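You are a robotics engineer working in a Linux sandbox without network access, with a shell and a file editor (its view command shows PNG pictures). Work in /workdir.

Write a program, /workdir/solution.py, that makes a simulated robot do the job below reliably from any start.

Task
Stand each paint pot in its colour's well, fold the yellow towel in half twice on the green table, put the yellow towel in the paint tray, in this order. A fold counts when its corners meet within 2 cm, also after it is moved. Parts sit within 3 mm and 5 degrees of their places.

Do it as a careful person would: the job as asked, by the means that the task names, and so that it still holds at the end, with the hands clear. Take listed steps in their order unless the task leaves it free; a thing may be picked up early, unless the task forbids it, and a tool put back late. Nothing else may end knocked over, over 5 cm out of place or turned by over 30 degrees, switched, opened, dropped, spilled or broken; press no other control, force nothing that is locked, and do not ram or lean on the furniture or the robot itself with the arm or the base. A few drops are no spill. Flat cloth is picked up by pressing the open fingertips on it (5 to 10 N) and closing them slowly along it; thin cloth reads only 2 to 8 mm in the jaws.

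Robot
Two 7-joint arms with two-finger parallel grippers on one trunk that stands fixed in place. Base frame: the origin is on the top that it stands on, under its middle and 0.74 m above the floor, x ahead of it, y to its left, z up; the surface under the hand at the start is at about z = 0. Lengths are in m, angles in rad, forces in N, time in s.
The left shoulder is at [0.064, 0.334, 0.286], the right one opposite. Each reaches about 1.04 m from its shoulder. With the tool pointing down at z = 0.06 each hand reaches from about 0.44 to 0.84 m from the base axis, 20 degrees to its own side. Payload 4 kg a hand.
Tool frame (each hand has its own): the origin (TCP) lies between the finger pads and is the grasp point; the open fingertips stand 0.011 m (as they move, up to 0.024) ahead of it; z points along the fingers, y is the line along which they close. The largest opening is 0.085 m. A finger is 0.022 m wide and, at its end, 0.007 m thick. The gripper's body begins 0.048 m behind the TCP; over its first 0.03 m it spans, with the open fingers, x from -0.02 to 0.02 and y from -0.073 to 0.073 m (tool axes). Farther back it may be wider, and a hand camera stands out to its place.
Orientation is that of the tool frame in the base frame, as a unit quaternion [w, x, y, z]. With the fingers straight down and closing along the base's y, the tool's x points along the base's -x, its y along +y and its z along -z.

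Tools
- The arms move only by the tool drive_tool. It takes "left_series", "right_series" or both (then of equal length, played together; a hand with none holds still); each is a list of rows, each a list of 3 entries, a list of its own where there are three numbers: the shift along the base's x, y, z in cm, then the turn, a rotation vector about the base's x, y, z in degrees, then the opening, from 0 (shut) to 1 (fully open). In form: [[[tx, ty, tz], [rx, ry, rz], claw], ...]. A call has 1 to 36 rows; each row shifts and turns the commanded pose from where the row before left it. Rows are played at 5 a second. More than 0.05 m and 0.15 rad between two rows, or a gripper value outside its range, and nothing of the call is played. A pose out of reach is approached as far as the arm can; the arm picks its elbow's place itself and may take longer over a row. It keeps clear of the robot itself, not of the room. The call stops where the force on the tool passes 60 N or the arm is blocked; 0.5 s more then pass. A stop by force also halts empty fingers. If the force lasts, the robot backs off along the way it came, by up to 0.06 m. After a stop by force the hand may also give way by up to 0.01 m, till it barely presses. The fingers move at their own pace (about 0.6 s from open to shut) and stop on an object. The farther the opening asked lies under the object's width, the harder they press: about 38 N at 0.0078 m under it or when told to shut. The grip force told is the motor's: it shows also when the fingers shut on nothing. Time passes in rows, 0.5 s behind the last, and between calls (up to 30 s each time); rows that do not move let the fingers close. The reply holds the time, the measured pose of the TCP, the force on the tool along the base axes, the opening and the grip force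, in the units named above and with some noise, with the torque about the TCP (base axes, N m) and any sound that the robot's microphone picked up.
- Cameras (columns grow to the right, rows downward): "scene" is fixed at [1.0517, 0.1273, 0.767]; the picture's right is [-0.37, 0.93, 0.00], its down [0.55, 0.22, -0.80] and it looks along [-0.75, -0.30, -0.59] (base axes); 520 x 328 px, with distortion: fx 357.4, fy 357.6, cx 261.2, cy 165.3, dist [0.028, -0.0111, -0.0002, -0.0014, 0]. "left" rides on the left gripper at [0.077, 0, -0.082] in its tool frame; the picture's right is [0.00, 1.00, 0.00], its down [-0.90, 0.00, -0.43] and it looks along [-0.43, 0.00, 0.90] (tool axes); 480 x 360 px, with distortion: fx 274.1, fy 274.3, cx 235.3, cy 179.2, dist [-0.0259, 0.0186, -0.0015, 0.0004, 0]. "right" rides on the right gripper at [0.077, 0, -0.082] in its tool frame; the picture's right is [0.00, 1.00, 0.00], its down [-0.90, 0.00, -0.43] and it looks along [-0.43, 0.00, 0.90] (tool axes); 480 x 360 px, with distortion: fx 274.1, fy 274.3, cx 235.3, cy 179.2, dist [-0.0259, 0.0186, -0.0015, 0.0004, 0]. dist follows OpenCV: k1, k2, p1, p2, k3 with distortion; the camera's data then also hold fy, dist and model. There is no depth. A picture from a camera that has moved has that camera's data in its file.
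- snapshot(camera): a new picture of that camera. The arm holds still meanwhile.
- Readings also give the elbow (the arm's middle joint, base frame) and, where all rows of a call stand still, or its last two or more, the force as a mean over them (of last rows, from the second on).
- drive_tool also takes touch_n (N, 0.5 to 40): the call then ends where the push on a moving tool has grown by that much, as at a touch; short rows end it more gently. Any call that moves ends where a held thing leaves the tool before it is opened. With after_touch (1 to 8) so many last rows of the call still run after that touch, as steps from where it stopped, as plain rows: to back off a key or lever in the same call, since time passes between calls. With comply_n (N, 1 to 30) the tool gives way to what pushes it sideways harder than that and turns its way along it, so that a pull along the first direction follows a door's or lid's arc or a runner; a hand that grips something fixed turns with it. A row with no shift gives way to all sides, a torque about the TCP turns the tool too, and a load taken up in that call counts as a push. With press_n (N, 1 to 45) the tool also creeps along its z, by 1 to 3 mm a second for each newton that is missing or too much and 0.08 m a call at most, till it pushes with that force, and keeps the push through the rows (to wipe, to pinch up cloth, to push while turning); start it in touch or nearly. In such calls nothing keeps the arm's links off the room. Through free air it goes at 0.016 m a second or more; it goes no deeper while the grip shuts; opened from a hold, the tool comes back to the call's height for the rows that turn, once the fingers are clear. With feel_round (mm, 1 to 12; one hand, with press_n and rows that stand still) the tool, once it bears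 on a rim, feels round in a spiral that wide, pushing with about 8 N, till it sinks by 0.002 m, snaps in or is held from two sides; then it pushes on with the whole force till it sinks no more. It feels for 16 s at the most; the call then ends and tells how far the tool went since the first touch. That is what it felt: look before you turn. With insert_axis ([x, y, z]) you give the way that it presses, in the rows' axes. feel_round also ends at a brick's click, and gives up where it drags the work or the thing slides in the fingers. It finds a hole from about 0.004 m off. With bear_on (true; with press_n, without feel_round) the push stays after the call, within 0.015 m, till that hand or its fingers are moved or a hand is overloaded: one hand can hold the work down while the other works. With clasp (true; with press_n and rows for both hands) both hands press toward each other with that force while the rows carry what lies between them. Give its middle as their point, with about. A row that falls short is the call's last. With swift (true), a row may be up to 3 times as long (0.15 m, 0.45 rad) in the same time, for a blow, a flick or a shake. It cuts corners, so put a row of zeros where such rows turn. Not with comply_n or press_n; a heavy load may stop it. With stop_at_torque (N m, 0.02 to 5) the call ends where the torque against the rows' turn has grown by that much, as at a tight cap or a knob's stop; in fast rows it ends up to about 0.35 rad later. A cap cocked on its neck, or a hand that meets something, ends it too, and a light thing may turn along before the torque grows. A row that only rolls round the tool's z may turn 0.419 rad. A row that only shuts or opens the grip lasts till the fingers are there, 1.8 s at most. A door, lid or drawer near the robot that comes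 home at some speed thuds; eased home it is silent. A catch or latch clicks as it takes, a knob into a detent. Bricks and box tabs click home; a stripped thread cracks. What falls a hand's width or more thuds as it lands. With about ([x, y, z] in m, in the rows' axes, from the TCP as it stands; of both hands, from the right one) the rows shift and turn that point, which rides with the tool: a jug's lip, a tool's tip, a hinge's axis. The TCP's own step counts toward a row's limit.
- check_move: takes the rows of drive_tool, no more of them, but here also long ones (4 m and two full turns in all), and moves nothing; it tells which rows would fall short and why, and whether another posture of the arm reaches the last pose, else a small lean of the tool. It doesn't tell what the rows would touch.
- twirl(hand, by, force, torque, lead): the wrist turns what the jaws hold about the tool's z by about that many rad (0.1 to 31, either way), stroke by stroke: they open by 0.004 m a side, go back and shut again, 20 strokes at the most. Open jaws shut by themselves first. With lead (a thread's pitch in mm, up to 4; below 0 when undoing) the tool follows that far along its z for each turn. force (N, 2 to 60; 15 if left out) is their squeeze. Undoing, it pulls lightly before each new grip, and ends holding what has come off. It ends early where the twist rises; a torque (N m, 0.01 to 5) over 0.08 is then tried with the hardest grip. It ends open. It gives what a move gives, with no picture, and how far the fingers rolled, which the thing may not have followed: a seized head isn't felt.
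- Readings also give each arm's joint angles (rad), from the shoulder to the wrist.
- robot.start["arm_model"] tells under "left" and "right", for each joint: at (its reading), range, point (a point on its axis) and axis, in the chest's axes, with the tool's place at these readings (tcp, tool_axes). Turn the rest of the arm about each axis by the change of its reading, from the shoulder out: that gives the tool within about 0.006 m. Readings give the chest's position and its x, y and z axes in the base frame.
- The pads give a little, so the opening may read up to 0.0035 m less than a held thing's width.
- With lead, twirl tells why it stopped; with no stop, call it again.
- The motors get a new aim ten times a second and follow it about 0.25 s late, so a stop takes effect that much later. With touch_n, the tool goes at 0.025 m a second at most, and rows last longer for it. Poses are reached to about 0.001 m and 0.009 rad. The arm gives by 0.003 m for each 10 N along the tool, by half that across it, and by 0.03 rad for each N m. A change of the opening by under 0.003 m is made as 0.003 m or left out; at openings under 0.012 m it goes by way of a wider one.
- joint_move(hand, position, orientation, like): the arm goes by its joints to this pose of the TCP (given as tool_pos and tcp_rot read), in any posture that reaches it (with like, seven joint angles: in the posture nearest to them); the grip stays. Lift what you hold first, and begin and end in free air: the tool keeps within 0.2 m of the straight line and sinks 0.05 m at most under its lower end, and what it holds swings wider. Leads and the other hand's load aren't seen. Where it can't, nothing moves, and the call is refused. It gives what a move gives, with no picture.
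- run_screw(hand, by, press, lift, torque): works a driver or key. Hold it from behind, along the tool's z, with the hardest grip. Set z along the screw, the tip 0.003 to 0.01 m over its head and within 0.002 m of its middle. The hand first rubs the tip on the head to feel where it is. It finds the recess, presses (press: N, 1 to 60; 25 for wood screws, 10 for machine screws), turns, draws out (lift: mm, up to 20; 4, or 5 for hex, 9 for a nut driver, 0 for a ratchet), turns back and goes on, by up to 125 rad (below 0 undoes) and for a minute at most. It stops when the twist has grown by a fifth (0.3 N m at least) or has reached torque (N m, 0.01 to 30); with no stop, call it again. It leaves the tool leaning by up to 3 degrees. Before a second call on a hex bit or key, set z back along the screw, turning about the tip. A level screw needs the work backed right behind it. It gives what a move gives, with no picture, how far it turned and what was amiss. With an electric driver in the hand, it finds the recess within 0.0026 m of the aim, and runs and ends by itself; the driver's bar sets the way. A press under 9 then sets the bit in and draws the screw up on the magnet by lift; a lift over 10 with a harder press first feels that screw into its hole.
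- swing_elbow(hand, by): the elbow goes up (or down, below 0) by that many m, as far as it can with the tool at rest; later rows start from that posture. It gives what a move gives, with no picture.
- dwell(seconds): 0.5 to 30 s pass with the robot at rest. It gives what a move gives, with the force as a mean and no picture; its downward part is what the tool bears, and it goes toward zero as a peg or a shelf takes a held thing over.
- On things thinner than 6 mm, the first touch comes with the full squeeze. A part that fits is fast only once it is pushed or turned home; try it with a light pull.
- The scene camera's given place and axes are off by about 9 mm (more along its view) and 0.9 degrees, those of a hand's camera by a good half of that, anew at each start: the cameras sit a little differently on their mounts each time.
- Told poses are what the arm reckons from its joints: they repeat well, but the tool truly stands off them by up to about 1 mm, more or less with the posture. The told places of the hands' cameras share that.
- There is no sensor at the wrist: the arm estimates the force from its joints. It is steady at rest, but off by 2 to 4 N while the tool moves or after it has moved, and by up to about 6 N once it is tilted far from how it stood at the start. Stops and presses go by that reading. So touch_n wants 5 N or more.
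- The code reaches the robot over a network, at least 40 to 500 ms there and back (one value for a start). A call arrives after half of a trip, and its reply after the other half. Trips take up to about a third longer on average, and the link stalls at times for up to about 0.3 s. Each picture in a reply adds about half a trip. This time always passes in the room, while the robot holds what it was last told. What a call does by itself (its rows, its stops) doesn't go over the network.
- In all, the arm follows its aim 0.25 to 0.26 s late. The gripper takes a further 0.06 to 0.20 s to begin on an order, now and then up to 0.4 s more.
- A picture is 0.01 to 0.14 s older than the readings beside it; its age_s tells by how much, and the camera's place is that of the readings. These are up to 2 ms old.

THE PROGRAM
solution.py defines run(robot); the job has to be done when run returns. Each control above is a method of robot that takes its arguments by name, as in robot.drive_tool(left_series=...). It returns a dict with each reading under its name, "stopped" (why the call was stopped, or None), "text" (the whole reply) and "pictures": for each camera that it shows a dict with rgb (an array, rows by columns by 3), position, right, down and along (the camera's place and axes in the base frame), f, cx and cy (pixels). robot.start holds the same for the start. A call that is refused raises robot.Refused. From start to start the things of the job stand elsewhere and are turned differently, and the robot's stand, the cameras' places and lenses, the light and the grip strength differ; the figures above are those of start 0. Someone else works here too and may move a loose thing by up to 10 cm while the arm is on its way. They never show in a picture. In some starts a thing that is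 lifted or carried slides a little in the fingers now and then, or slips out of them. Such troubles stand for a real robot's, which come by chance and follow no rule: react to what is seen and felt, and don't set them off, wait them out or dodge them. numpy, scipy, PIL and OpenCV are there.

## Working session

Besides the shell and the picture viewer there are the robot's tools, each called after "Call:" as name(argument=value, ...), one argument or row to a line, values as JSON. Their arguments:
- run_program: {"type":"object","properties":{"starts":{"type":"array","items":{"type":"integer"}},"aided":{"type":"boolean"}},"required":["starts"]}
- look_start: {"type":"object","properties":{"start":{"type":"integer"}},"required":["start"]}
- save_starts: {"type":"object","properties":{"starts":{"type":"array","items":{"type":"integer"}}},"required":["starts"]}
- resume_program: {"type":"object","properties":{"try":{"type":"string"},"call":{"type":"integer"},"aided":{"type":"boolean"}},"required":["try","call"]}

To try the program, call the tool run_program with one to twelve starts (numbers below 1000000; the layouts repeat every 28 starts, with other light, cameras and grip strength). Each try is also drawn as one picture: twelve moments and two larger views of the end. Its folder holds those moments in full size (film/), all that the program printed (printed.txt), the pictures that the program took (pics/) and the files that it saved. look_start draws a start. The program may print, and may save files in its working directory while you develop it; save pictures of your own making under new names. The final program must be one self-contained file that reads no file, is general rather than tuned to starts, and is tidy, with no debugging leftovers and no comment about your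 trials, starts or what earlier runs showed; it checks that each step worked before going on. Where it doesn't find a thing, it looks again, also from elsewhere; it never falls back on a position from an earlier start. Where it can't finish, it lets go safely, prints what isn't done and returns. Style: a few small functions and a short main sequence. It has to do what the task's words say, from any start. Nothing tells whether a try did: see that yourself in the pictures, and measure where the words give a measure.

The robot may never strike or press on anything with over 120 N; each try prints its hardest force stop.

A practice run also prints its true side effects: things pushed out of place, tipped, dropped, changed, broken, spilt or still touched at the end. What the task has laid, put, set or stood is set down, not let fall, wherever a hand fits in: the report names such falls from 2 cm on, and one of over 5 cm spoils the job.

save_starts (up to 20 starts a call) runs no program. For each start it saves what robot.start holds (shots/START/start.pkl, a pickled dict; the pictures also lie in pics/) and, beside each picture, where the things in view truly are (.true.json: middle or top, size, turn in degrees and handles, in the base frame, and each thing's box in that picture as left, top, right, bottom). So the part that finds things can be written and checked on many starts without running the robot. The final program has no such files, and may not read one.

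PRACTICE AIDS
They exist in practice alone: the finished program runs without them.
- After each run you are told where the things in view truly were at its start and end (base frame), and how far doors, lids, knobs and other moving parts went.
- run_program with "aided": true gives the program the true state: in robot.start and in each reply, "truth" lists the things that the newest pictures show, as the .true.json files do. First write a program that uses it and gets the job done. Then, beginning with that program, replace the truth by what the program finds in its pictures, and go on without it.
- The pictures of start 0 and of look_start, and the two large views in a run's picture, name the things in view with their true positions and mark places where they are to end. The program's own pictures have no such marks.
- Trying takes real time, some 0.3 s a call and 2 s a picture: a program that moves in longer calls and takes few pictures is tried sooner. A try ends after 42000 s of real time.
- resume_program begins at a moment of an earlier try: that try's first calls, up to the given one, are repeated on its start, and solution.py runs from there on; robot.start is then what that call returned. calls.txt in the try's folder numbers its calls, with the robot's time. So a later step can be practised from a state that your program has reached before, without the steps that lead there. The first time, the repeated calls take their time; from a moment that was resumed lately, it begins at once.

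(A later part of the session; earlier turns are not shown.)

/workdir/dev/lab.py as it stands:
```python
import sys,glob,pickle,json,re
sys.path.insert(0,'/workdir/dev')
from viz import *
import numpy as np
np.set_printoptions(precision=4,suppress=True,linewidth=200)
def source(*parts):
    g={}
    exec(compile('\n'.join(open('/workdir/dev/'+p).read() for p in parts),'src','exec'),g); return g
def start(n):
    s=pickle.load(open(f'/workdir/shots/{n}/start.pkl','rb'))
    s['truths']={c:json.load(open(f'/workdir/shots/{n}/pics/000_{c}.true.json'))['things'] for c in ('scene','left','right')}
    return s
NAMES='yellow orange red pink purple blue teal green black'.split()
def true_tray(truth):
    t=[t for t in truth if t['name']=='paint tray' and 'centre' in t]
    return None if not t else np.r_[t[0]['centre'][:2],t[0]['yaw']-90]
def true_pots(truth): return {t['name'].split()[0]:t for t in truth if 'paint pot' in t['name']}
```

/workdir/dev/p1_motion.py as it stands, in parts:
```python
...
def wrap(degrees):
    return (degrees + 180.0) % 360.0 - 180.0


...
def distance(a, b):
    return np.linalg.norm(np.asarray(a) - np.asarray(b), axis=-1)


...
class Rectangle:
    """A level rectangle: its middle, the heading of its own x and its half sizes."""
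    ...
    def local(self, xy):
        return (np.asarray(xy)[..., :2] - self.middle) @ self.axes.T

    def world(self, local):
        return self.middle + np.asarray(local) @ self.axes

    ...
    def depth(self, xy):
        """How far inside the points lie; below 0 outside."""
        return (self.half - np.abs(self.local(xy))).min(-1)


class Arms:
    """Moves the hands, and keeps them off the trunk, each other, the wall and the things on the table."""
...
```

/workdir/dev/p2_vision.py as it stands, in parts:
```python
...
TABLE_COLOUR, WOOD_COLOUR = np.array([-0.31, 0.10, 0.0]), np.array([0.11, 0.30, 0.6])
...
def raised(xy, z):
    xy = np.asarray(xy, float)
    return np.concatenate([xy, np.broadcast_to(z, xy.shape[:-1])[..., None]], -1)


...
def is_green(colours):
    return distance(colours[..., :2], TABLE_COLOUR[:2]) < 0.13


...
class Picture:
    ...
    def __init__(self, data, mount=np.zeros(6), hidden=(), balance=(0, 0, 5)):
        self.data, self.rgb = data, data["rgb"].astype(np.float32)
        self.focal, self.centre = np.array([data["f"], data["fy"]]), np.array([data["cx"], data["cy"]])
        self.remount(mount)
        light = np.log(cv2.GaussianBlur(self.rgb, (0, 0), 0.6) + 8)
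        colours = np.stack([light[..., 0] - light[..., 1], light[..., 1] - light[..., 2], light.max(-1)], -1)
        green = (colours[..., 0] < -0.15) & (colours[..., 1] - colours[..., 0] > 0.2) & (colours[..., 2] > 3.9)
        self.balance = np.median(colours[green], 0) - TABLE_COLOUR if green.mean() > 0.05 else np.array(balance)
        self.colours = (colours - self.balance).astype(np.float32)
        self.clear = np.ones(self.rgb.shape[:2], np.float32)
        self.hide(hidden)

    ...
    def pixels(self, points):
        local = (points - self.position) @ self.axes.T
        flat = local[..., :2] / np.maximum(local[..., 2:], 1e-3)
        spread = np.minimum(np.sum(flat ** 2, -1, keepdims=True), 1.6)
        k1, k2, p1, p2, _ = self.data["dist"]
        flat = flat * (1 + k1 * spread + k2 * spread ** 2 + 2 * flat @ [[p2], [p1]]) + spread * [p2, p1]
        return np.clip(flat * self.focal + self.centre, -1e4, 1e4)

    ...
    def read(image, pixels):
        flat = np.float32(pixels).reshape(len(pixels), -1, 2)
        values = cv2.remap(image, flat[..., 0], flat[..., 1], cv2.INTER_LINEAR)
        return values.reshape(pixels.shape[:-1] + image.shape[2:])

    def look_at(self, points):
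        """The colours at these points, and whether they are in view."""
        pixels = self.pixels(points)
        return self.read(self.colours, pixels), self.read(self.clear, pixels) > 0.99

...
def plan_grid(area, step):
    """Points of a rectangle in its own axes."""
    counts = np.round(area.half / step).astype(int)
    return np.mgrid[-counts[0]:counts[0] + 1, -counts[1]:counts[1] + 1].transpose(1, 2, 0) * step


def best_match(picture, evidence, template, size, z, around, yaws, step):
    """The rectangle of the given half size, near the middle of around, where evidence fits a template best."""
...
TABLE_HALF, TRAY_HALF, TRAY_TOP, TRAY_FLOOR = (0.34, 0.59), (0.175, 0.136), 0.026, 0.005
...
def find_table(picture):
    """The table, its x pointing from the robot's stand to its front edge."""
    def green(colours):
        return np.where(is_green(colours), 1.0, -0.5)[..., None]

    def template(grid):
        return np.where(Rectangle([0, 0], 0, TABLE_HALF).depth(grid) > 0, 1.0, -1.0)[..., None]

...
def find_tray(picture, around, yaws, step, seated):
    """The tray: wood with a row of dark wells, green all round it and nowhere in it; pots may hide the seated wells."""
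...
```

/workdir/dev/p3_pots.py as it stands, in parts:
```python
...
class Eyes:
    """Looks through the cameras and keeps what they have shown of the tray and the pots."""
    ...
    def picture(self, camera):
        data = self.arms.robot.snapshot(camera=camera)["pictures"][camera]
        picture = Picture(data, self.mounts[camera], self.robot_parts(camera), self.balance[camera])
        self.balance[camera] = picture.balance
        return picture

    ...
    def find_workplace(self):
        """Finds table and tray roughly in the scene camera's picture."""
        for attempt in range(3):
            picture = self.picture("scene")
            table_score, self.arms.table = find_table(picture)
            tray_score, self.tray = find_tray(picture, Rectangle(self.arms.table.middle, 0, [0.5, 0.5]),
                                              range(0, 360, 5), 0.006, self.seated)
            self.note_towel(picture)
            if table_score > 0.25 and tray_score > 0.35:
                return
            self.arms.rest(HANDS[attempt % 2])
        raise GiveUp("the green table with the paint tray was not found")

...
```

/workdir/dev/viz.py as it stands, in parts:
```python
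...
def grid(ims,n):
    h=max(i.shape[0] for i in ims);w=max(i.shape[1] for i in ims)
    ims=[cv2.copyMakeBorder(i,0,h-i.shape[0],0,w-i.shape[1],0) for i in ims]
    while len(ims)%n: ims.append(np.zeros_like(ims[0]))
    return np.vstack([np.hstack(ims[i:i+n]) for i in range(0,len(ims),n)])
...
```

Call:
save_starts(
  starts=[279,280,281,282,283,284,285,286,287,288,289,290,291,292,293,294,295,296,297,298],
)

```text
shots/279: start.pkl, pics/000_scene.true.json, pics/000_right.true.json, pics/000_left.true.json
shots/280: start.pkl, pics/000_scene.true.json, pics/000_right.true.json, pics/000_left.true.json
shots/281: start.pkl, pics/000_scene.true.json, pics/000_right.true.json, pics/000_left.true.json
shots/282: start.pkl, pics/000_scene.true.json, pics/000_right.true.json, pics/000_left.true.json
shots/283: start.pkl, pics/000_scene.true.json, pics/000_right.true.json, pics/000_left.true.json
shots/284: start.pkl, pics/000_scene.true.json, pics/000_right.true.json, pics/000_left.true.json
shots/285: start.pkl, pics/000_scene.true.json, pics/000_right.true.json, pics/000_left.true.json
shots/286: start.pkl, pics/000_scene.true.json, pics/000_right.true.json, pics/000_left.true.json
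shots/287: start.pkl, pics/000_scene.true.json, pics/000_right.true.json, pics/000_left.true.json
shots/288: start.pkl, pics/000_scene.true.json, pics/000_right.true.json, pics/000_left.true.json
shots/289: start.pkl, pics/000_scene.true.json, pics/000_right.true.json, pics/000_left.true.json
shots/290: start.pkl, pics/000_scene.true.json, pics/000_right.true.json, pics/000_left.true.json
shots/291: start.pkl, pics/000_scene.true.json, pics/000_right.true.json, pics/000_left.true.json
shots/292: start.pkl, pics/000_scene.true.json, pics/000_right.true.json, pics/000_left.true.json
shots/293: start.pkl, pics/000_scene.true.json, pics/000_right.true.json, pics/000_left.true.json
shots/294: start.pkl, pics/000_scene.true.json, pics/000_right.true.json, pics/000_left.true.json
shots/295: start.pkl, pics/000_scene.true.json, pics/000_right.true.json, pics/000_left.true.json
shots/296: start.pkl, pics/000_scene.true.json, pics/000_right.true.json, pics/000_left.true.json
shots/297: start.pkl, pics/000_scene.true.json, pics/000_right.true.json, pics/000_left.true.json
shots/298: start.pkl, pics/000_scene.true.json, pics/000_right.true.json, pics/000_left.true.json
```

```bash
cd /workdir/dev; cat > t_scene.py <<'E'
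from lab import *
import time,os
from multiprocessing import Pool
G=source('p1_motion.py','p2_vision.py','p3_pots.py'); globals().update(G)
class R: pass
def one(n):
    s=start(n); r=R(); r.start=s; r.snapshot=lambda camera:s; arms=Arms(r); eyes=Eyes(arms); pic=eyes.picture('scene')
    tr=true_tray(s['truths']['scene']+s['truths']['left']+s['truths']['right']+start(n%28)['truths']['scene']); T=Rectangle(tr[:2],tr[2],TRAY_HALF)
    q,table=find_table(pic); t1=time.time()
    q2,tray=find_tray(pic,Rectangle(table.middle,0,[0.5,0.5]),range(0,360,5),0.006,set())
    tt=Rectangle(T.world([-0.135,-0.31]),T.yaw,TABLE_HALF)
    return n,q,*(1000*tt.local(table.middle)),wrap(table.yaw-tt.yaw),q2,*(1000*T.local(tray.middle)),wrap(tray.yaw-T.yaw)
if __name__=='__main__':
    D=np.array(Pool(2).map(one,sorted(int(x) for x in os.listdir('/workdir/shots'))))
    np.set_printoptions(precision=2)
    bad=(D[:,1]<0.33)|(D[:,5]<0.42)|(np.abs(D[:,[2,3,6,7]]).max(1)>45)|(np.abs(D[:,[4,8]]).max(1)>5)
    print(D[bad]); print(np.percentile(np.abs(D),[0,5,50,95,100],axis=0))
E
time python3 t_scene.py
```

```text
[[  11.      0.38    9.      0.09    1.      0.51    6.     74.09 -180.  ]
 [  21.      0.37   -6.     54.91    0.5     0.65  -15.     26.91    0.  ]
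 [  24.      0.33   -1.    -65.04    0.5     0.62    2.    -21.04    0.  ]
 [ 123.      0.35  -15.74 -374.82    1.      0.36   -4.83  -25.54   30.  ]
 [ 207.      0.39  -10.91  -10.      0.5     0.41   -1.91  -32.      0.  ]
 [ 209.     -0.09  118.89  910.1   -46.      0.32   -2.13   91.95  170.  ]
 [ 217.      0.37   -1.17   14.82    2.      0.39   -4.17   -1.18    0.  ]
 [ 235.      0.4    -6.13  -24.87    1.5     0.45  -15.13  -82.87    0.  ]
 [ 247.      0.4     9.    -25.      0.      0.31    6.    -11.   -180.  ]
 [ 251.      0.39   -6.    -55.      0.      0.64    3.    -11.      0.  ]
 [ 261.      0.36    9.   -350.      0.      0.33   13.5     9.     35.  ]
 [ 270.      0.43   44.    -30.      0.      0.56   63.74  -43.39    5.  ]
 [ 271.      0.43   -6.18   50.09    1.      0.58  -21.18   22.09    0.  ]
 [ 275.      0.36    9.      9.91   -1.      0.51   18.     35.91 -180.  ]
 [ 292.      0.4     0.66   61.03   -0.5     0.64  -14.34   33.03    0.  ]
 [ 294.      0.39    4.04   55.     -0.5     0.56   -7.9   -18.83   -5.  ]]
[[  0.     0.09   0.66   0.     0.     0.31   0.     0.     0.  ]
 [  6.35   0.36   1.     0.06   0.     0.43   0.97   1.     0.  ]
 [234.5    0.44   9.    15.     0.5    0.59  10.07  11.31   0.  ]
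 [291.65   0.52  34.09  54.97   1.5    0.73  31.    40.57   5.  ]
 [298.     0.55 118.89 910.1   46.     0.78  63.74  91.95 180.  ]]
real	0m58.751s
user	1m53.988s
sys	0m0.424s
```

```bash
cd /workdir; python3 - <<'E'
import cv2,numpy as np,sys
sys.path.insert(0,'dev')
from viz import grid
ims=[]
for n in (209,247,261,207,217,235,270,275,11):
    im=cv2.imread('shots/%d/pics/000_scene.png'%n); cv2.putText(im,str(n),(4,16),0,0.6,(0,0,255),2); ims.append(im)
cv2.imwrite('viz/scenes.png',grid(ims,3))
E
```

```text
(no output)
```

View /workdir/viz/scenes.png

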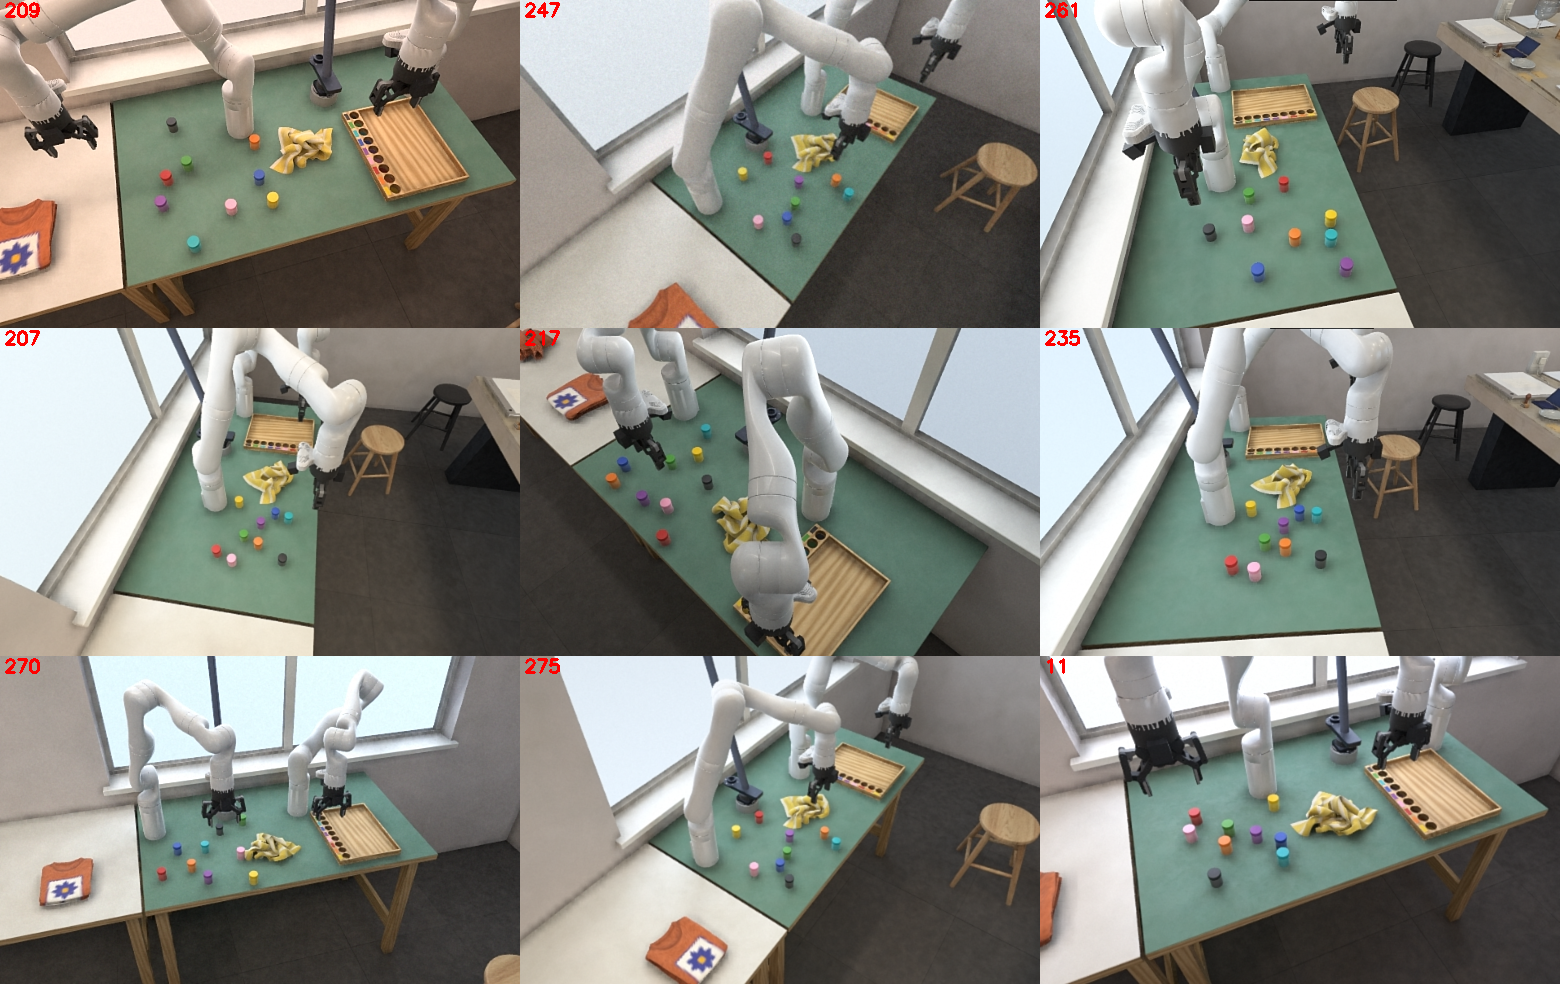

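```bash
cd /workdir/dev; cat > t_cast.py <<'E'
from lab import *
import os
G=source('p1_motion.py','p2_vision.py','p3_pots.py'); globals().update(G)
class R: pass
rows=[]
for n in sorted(int(x) for x in os.listdir('/workdir/shots')):
    s=start(n); r=R(); r.start=s; r.snapshot=lambda camera:s; arms=Arms(r); eyes=Eyes(arms)
    tr=true_tray(s['truths']['scene']+s['truths']['left']+s['truths']['right']+start(n%28)['truths']['scene']); T=Rectangle(tr[:2],tr[2],TRAY_HALF)
    tt=Rectangle(T.world([-0.135,-0.31]),T.yaw,TABLE_HALF); grid_=tt.world(plan_grid(Rectangle([0,0],0,[.3,.55]),.005)); tw=[t for t in start(n%28)['truths']['scene'] if 'towel' in t['name']][0]['centre'][:2]
    for k,cam in enumerate(('scene','left','right')):
        pic=eyes.picture(cam); c,seen=pic.look_at(raised(grid_,0)); seen&=(T.depth(grid_)<-.04)&(distance(grid_,tw)>.16)
        if seen.sum()<1500: continue
        c=c[seen]+pic.balance; m=np.median(c,0); rows.append([n,k,*m,m[1]-m[0],m[1]+m[0],*(pic.balance+TABLE_COLOUR-m),np.mean(is_green(c-pic.balance))])
D=np.array(rows); np.set_printoptions(precision=2)
for k in range(3): print(np.percentile(D[D[:,1]==k][:,2:],[0,5,50,95,100],axis=0))
print(D[(D[:,-1]<0.8)|(np.abs(D[:,7:9]).max(1)>.03)])
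np.save('/tmp/cast.npy',D)
E
python3 t_cast.py
```

```text
[[-0.33  0.02  4.8   0.25 -0.28 -0.18 -0.08 -0.06  0.  ]
 [-0.3   0.06  4.88  0.3  -0.23 -0.    0.   -0.04  0.86]
 [-0.24  0.1   5.04  0.34 -0.14  0.    0.01 -0.01  0.92]
 [-0.19  0.14  5.12  0.37 -0.06  0.01  0.01  0.    0.95]
 [-0.13  0.18  5.25  0.39  0.05  0.01  0.02  0.01  0.95]]
[[-0.29  0.07  4.95  0.28 -0.21 -0.26 -0.13 -0.06  0.  ]
 [-0.28  0.08  4.97  0.31 -0.19 -0.08 -0.04 -0.05  0.65]
 [-0.25  0.09  5.09  0.34 -0.15  0.    0.   -0.01  0.98]
 [-0.15  0.17  5.2   0.37  0.02  0.01  0.01  0.01  1.  ]
 [-0.05  0.23  5.23  0.38  0.18  0.01  0.01  0.05  1.  ]]
[[-0.33  0.04  4.79  0.29 -0.29 -0.02 -0.01 -0.05  0.84]
 [-0.28  0.07  4.95  0.31 -0.2  -0.01 -0.01 -0.02  0.86]
 [-0.24  0.11  5.07  0.35 -0.12 -0.   -0.   -0.    0.9 ]
 [-0.18  0.16  5.25  0.38 -0.01  0.    0.    0.    0.96]
 [-0.14  0.2   5.31  0.39  0.05  0.    0.    0.05  0.98]]
[[209.     0.    -0.13   0.18   5.     0.31   0.05  -0.18  -0.08   0.     0.  ]
 [283.     1.    -0.05   0.23   4.95   0.28   0.18  -0.26  -0.13   0.05   0.  ]]
```

```bash
cd /workdir; cp dev/p2_vision.py dev/p2_v020.py; cp dev/p3_pots.py dev/p3_v020.py; python3 - <<'E'
s=open('dev/p2_vision.py').read()
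def rep(a,b):
    global s
    assert s.count(a)==1,(s.count(a),a); s=s.replace(a,b)
rep('''        green = (colours[..., 0] < -0.15) & (colours[..., 1] - colours[..., 0] > 0.2) & (colours[..., 2] > 3.9)
''','''        reddish, yellowish, bright = colours.transpose(2, 0, 1)
        green = (reddish < 0) & (yellowish - reddish > 0.2) & (yellowish + reddish < 0.3) & (bright > 3.9)
''')
rep("return np.where(is_green(colours), 1.0, -0.5)[..., None]","return np.where(is_green(colours), 1.0, -0.2)[..., None]")
open('dev/p2_vision.py','w').write(s)
E
cd dev; python3 t_scene.py; python3 t_cast.py | tail -12
```

```text
[[  11.      0.42    9.      0.09    1.      0.51    6.     74.09 -180.  ]
 [  21.      0.4    -1.     55.      0.      0.66  -16.     27.      0.  ]
 [  24.      0.37   -1.    -65.04    0.5     0.62    2.    -21.04    0.  ]
 [ 123.      0.38  -27.32  -12.92    2.5     0.56   -0.32   49.08 -180.  ]
 [ 207.      0.42  -10.91  -10.      0.5     0.41   -1.91  -32.      0.  ]
 [ 217.      0.38   -1.17   14.82    2.      0.4    -4.17   -1.18    0.  ]
 [ 235.      0.44   -6.13  -24.87    1.5     0.46  -15.13  -82.87    0.  ]
 [ 247.      0.41    9.    -25.      0.      0.31    6.    -11.   -180.  ]
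 [ 251.      0.43   -6.    -55.      0.      0.64    3.    -11.      0.  ]
 [ 261.      0.37    9.   -350.      0.      0.33   13.5     9.     35.  ]
 [ 270.      0.46   49.    -35.      0.5     0.57   64.    -39.      0.  ]
 [ 271.      0.47   -6.18   50.09    1.      0.59  -21.18   22.09    0.  ]
 [ 275.      0.38    9.      9.91   -1.      0.51   18.     35.91 -180.  ]
 [ 292.      0.44    0.66   61.03   -0.5     0.64  -14.34   33.03    0.  ]
 [ 294.      0.42    4.04   55.     -0.5     0.57   -7.9   -18.83   -5.  ]]
[[  0.     0.36   0.66   0.     0.     0.31   0.     0.     0.  ]
 [  6.35   0.38   1.     0.1    0.     0.47   0.36   0.97   0.  ]
 [234.5    0.47   9.    15.     0.5    0.6   10.43  11.31   0.  ]
 [291.65   0.54  34.07  48.31   1.5    0.73  31.    38.65   5.  ]
 [298.     0.56  49.   350.     2.5    0.79  64.    82.87 180.  ]]
 [-0.13  0.18  5.25  0.39  0.05  0.01  0.02  0.01  0.95]]
[[-0.29  0.07  4.95  0.28 -0.21 -0.    0.   -0.06  0.92]
 [-0.28  0.08  4.97  0.31 -0.19 -0.    0.   -0.05  0.93]
 [-0.25  0.09  5.09  0.34 -0.15  0.    0.   -0.01  0.99]
 [-0.15  0.17  5.2   0.37  0.02  0.01  0.02 -0.01  1.  ]
 [-0.05  0.23  5.23  0.38  0.18  0.01  0.02 -0.01  1.  ]]
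[[-0.33  0.04  4.79  0.29 -0.29 -0.01 -0.01 -0.05  0.84]
 [-0.28  0.07  4.95  0.31 -0.2  -0.01 -0.   -0.02  0.86]
 [-0.24  0.11  5.07  0.35 -0.12 -0.   -0.   -0.01  0.9 ]
 [-0.18  0.16  5.25  0.38 -0.01  0.    0.    0.    0.96]
 [-0.14  0.2   5.31  0.39  0.05  0.    0.01  0.01  0.98]]
[]
```

```bash
cd /workdir/dev; cat > /tmp/t.py <<'E'
import sys; sys.path.insert(0,'/workdir/dev')
from lab import *
G=source('p1_motion.py','p2_vision.py','p3_pots.py'); globals().update(G)
class R: pass
ims=[]
for n in (261,123,247):
    s=start(n); r=R(); r.start=s; r.snapshot=lambda camera:s; arms=Arms(r); eyes=Eyes(arms); pic=eyes.picture('scene')
    g=plan_grid(Rectangle([0,0],0,[.6,1.1]),.004)+[.15,-.1]; c,seen=pic.look_at(raised(g,0))
    rgb=pic.read(pic.rgb,pic.pixels(raised(g,0)))[...,::-1]
    ev=np.where(seen,np.where(is_green(c),255,80),0)[...,None].repeat(3,-1)
    ims+=[np.uint8(rgb),np.uint8(ev)]
cv2.imwrite('/workdir/viz/ev.png',grid(ims,2))
E
python3 /tmp/t.py
```

```text
(no output)
```

View /workdir/viz/ev.png

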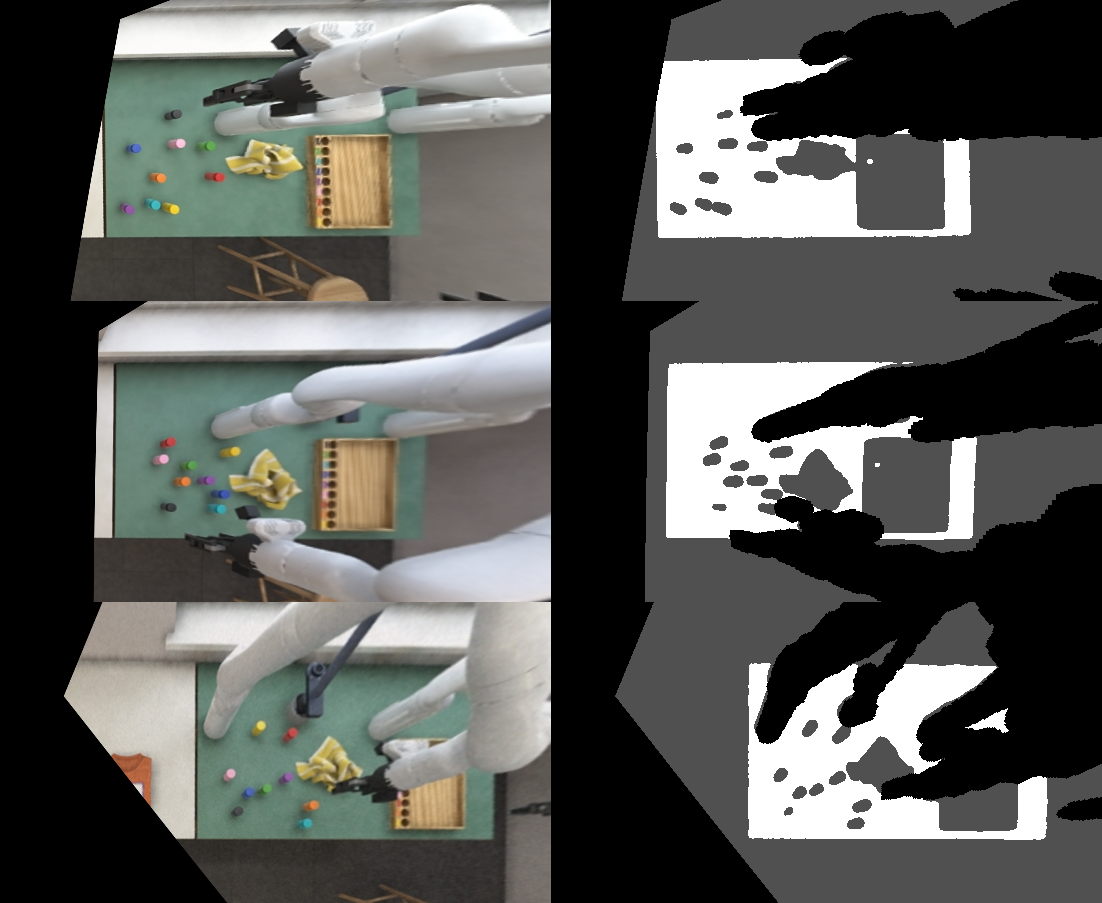

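```bash
cd /workdir/dev; cat > /tmp/t.py <<'E'
import sys; sys.path.insert(0,'/workdir/dev')
from lab import *
import os
from multiprocessing import Pool
G=source('p1_motion.py','p2_vision.py','p3_pots.py'); globals().update(G)
class R: pass
V=[(-.1,0),(-.1,-.5),(-.05,-1),(-.1,-1)]
def one(n):
    s=start(n); r=R(); r.start=s; r.snapshot=lambda camera:s; arms=Arms(r); eyes=Eyes(arms); pic=eyes.picture('scene')
    tr=true_tray(s['truths']['scene']+s['truths']['left']+s['truths']['right']+start(n%28)['truths']['scene']); T=Rectangle(tr[:2],tr[2],TRAY_HALF)
    tt=Rectangle(T.world([-0.135,-0.31]),T.yaw,TABLE_HALF); out=[]
    for neg,border in V:
        green=lambda c:np.where(is_green(c),1.0,neg)[...,None]
        template=lambda g:np.where(Rectangle([0,0],0,TABLE_HALF).depth(g)>0,1.0,border)[...,None]
        _,rough=best_match(pic,green,template,TABLE_HALF,0,Rectangle([0.2,0],0,[0.5,0.5]),range(-90,90,5),0.015)
        q,table=best_match(pic,green,template,TABLE_HALF,0,Rectangle(rough.middle,0,[0.04,0.04]),rough.yaw+np.arange(-4,4.1,0.5),0.005)
        out.append([q,*(1000*tt.local(table.middle)),wrap(table.yaw-tt.yaw)])
    return out
if __name__=='__main__':
    D=np.array(Pool(2).map(one,sorted(int(x) for x in os.listdir('/workdir/shots'))))
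    np.set_printoptions(precision=2)
    for k,v in enumerate(V): print(v,np.percentile(np.abs(D[:,k]),[0,50,95,100],axis=0).T.tolist())
E
python3 /tmp/t.py | sed 's/\([0-9]\.[0-9][0-9]\)[0-9]*/\1/g'
```

```text
(-0.1, 0) [[0.44, 0.59, 0.64, 0.65], [0.53, 9.04, 34.02, 49.00], [6.12e-17, 14.97, 40.65, 61.02], [0.0, 0.5, 1.0, 2.0]]
(-0.1, -0.5) [[0.40, 0.53, 0.58, 0.60], [0.65, 9.02, 34.07, 49.00], [2.44e-16, 14.97, 43.56, 65.04], [0.0, 0.5, 1.5, 2.5]]
(-0.05, -1) [[0.37, 0.49, 0.54, 0.57], [0.65, 9.00, 34.07, 49.00], [2.44e-16, 14.99, 48.30, 142.65], [0.0, 0.5, 1.82, 33.0]]
(-0.1, -1) [[0.37, 0.48, 0.54, 0.56], [0.65, 9.00, 34.07, 49.00], [2.44e-16, 14.99, 48.30, 167.69], [0.0, 0.5, 1.5, 3.0]]
```

```bash
cd /workdir; python3 - <<'E'
s=open('dev/p2_vision.py').read()
def rep(a,b):
    global s
    assert s.count(a)==1,(s.count(a),a); s=s.replace(a,b)
rep("np.where(is_green(colours), 1.0, -0.2)","np.where(is_green(colours), 1.0, -0.1)")
rep("return np.where(Rectangle([0, 0], 0, TABLE_HALF).depth(grid) > 0, 1.0, -1.0)[..., None]","return Rectangle([0, 0], 0, TABLE_HALF).depth(grid)[..., None] > 0")
open('dev/p2_vision.py','w').write(s)
s=open('dev/p3_pots.py').read()
rep("if table_score > 0.25 and tray_score > 0.35:","if table_score > 0.25 and tray_score > 0.4 - 0.1 * attempt:")
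open('dev/p3_pots.py','w').write(s)
E
cd dev; python3 t_scene.py; cd ..; grep 'MOVED\|PLAN\|left the tool\|SEARCH\|INSPECT\|sound\|thud' runs/020_start131/log.txt | sed 's/ q \[[^]]*\]//; s/np.float64//g; s/array//g; s/  */ /g' | cut -c1-190 | head -60
```

```text
[[  11.      0.54    4.      0.      1.      0.51    7.     74.   -180.  ]
 [  21.      0.51   -1.     50.      0.      0.66  -16.     28.      0.  ]
 [  24.      0.48   -0.96  -55.04    0.5     0.62    2.04  -23.04    0.  ]
 [ 123.      0.48  -21.      0.04    0.5     0.56   -0.     50.04 -180.  ]
 [ 207.      0.51  -11.    -10.      0.      0.41   -2.    -32.      0.  ]
 [ 217.      0.47   -1.      9.83    2.      0.4    -4.     -6.17    0.  ]
 [ 235.      0.52   -6.13  -24.87    1.5     0.46  -15.13  -82.87    0.  ]
 [ 247.      0.5     9.    -25.      0.      0.31    6.    -11.   -180.  ]
 [ 270.      0.53   49.    -35.      0.5     0.57   64.    -39.      0.  ]
 [ 271.      0.59   -6.09   45.09    1.      0.58  -21.09   17.09    0.  ]
 [ 275.      0.48    9.      9.91   -1.      0.51   18.     35.91 -180.  ]
 [ 292.      0.55    0.66   61.03   -0.5     0.64  -14.34   33.03    0.  ]]
[[  0.     0.45   0.54   0.     0.     0.31   0.     0.     0.  ]
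 [  6.35   0.48   0.97   0.     0.     0.49   0.6    0.96   0.  ]
 [234.5    0.59   9.04  14.98   0.5    0.59  10.54  11.77   0.  ]
 [291.65   0.65  34.03  40.65   1.     0.73  31.    38.65   5.  ]
 [298.     0.66  49.    61.03   2.     0.78  64.    82.87 180.  ]]
PLAN black ((10.5), 'left', ([ 0.425, -0.026, 0.05 , 180. , -36. , 0. ]), ([ 0.14 , 0.41 , 0.055, 179.98 , -36. , 0. ]), ([0., 0., 1.]))
[31] t=122.3 r=397 L 23 [0.4622, 0.1137, 0.1173] F [1.6, 2.6, -1.1] gap 0.0255 stopped in row 6 (left hand): the held thing left the tool; the commanded pose is now the measured one 
SEARCH black [0.4621 0.1136]
INSPECT black [0.4621 0.1136] None true [ 1.195 -0.408 -0.723 89. ]
INSPECT black [-0.1793 0.0814] None true None
INSPECT black [-0.1704 0.1876] None true None
MOVED black False None t=249
SEARCH black None
INSPECT black [ 0.0839 -0.0599] None true None
INSPECT black [-0.1771 -0.1296] None true None
INSPECT black [-0.18 0.0807] None true None
INSPECT black [-0.1185 -0.0889] None true None
MOVED black False None t=379
PLAN green ((11.4), 'left', ([ 0.078, 0.065, 0.05 , 195. , -36. , 0. ]), ([ 0.177, 0.409, 0.055, 180.042, -36. , 0. ]), ([0., 0., 1.]))
MOVED green True [0.17 0.409 0.029 0. ] t=401
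PLAN teal ((7.3), 'left', ([ 0.008, -0.116, 0.05 , 150. , -36. , 0. ]), ([ 0.213, 0.409, 0.055, 179.971, -36. , 0. ]), ([0., 0., 1.]))
MOVED teal True [0.208 0.409 0.029 0. ] t=432
PLAN blue ((4.7), 'left', ([ 0.208, 0.026, 0.051, 120. , -24. , 0. ]), ([ 0.249, 0.409, 0.056, 179.959, -24. , 0. ]), ([0., 0., 1.]))
MOVED blue True [0.246 0.408 0.029 0. ] t=456
PLAN purple ((3.8), 'left', ([ 0.201, -0.168, 0.052, 105. , -12. , 0. ]), ([ 0.285, 0.409, 0.057, 179.901, -12. , 0. ]), ([0., 0., 1.]))
MOVED purple True [0.284 0.408 0.029 0. ] t=482
PLAN pink ((4.0), 'left', ([ -0.055, -0.098, 0.052, 135. , -12. , 0. ]), ([ 0.323, 0.408, 0.057, 179.841, -12. , 0. ]), ([0., 0., 1.]))
MOVED pink True [0.322 0.409 0.029 0. ] t=509
PLAN red ((2.1), 'left', ([ 0.346, -0.059, 0.052, 120. , 0. , 0. ]), ([ 0.359, 0.409, 0.057, 179.832, 0. , 0. ]), ([0., 0., 1.]))
MOVED red True [0.36 0.409 0.029 0. ] t=533
PLAN orange ((1.1), 'left', ([ 0.375, -0.147, 0.052, 120. , 0. , 0. ]), ([ 0.397, 0.408, 0.057, 179.856, 0. , 0. ]), ([0., 0., 1.]))
MOVED orange True [0.398 0.408 0.029 0. ] t=555
PLAN yellow ((1.2), 'left', ([ 0.452, -0.143, 0.052, 135. , 0. , 0. ]), ([ 0.435, 0.408, 0.057, 179.848, 0. , 0. ]), ([0., 0., 1.]))
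MOVED yellow True [0.436 0.408 0.029 0. ] t=580
SEARCH black None
INSPECT black [-0.1768 -0.1168] None true None
INSPECT black [ 0.0832 -0.0598] None true None
INSPECT black [-0.176 0.7714] None true None
INSPECT black [-0.1192 -0.0893] None true None
MOVED black False None t=707
SEARCH black None
INSPECT black [0.4921 0.1815] None true None
INSPECT black [-0.1776 0.7691] None true None
INSPECT black [ 0.0539 -0.0719] None true None
INSPECT black [ 0.1017 -0.0538] None true None
MOVED black False None t=806
SEARCH black None
INSPECT black [0.4914 0.1828] None true None
INSPECT black [ 0.1024 -0.0522] None true None
INSPECT black [ 0.0541 -0.0724] None true None
INSPECT black [-0.1741 0.7738] None true None
MOVED black False None t=912
SEARCH black None
INSPECT black [-0.1773 -0.1177] None true None
INSPECT black [ 0.0835 -0.0594] None true None
INSPECT black [-0.1753 0.7735] None true None
INSPECT black [-0.1179 -0.0893] None true None
MOVED black False None t=1058
```

```bash
cd /workdir; ls dev; wc -l dev/p*.py
```

```text
base0.py
base1.py
build.sh
bundle_result.pkl
common.py
common2.py
common3.py
devlog.py
exp1.py
exp10.py
exp11.py
exp12.py
exp2.py
exp3.py
exp4.py
exp5.py
exp6.py
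exp7.py
exp8.py
exp9.py
fake.py
fake10.py
fake6.py
fake7.py
fake8.py
fake9.py
fakep.py
faket.py
hooks_pots.py
hooks_towel.py
lab.py
p1_motion.py
p1_old.py
p1_old2.py
p1_v018.py
p1_v019.py
p2_v020.py
p2_vision.py
p3_pots.py
p3_v017.py
p3_v018.py
p3_v020.py
p4_towel.py
p4_v017.py
p4_v018.py
p4_v019.py
p5_main.py
pinchlog.py
shots.py
stage.py
stage2.py
sv.py
sv2.py
t_bundle.py
t_bundle2.py
t_cal.py
t_cast.py
t_feas.py
t_feas2.py
t_feas3.py
t_held.py
t_held2.py
t_held3.py
t_held4.py
t_hem.py
t_hem2.py
t_hem3.py
t_ins.py
t_loop.py
t_lying.py
t_outline.py
t_pots.py
t_prof.py
t_recal.py
t_route.py
t_scene.py
t_seat.py
t_tray.py
t_traymove.py
tl.py
viz.py
   391 dev/p1_motion.py
   310 dev/p1_old.py
   350 dev/p1_old2.py
   383 dev/p1_v018.py
   394 dev/p1_v019.py
   327 dev/p2_v020.py
   328 dev/p2_vision.py
   503 dev/p3_pots.py
   494 dev/p3_v017.py
   503 dev/p3_v018.py
   503 dev/p3_v020.py
   536 dev/p4_towel.py
   436 dev/p4_v017.py
   466 dev/p4_v018.py
   520 dev/p4_v019.py
    49 dev/p5_main.py
    14 dev/pinchlog.py
  6507 total
```

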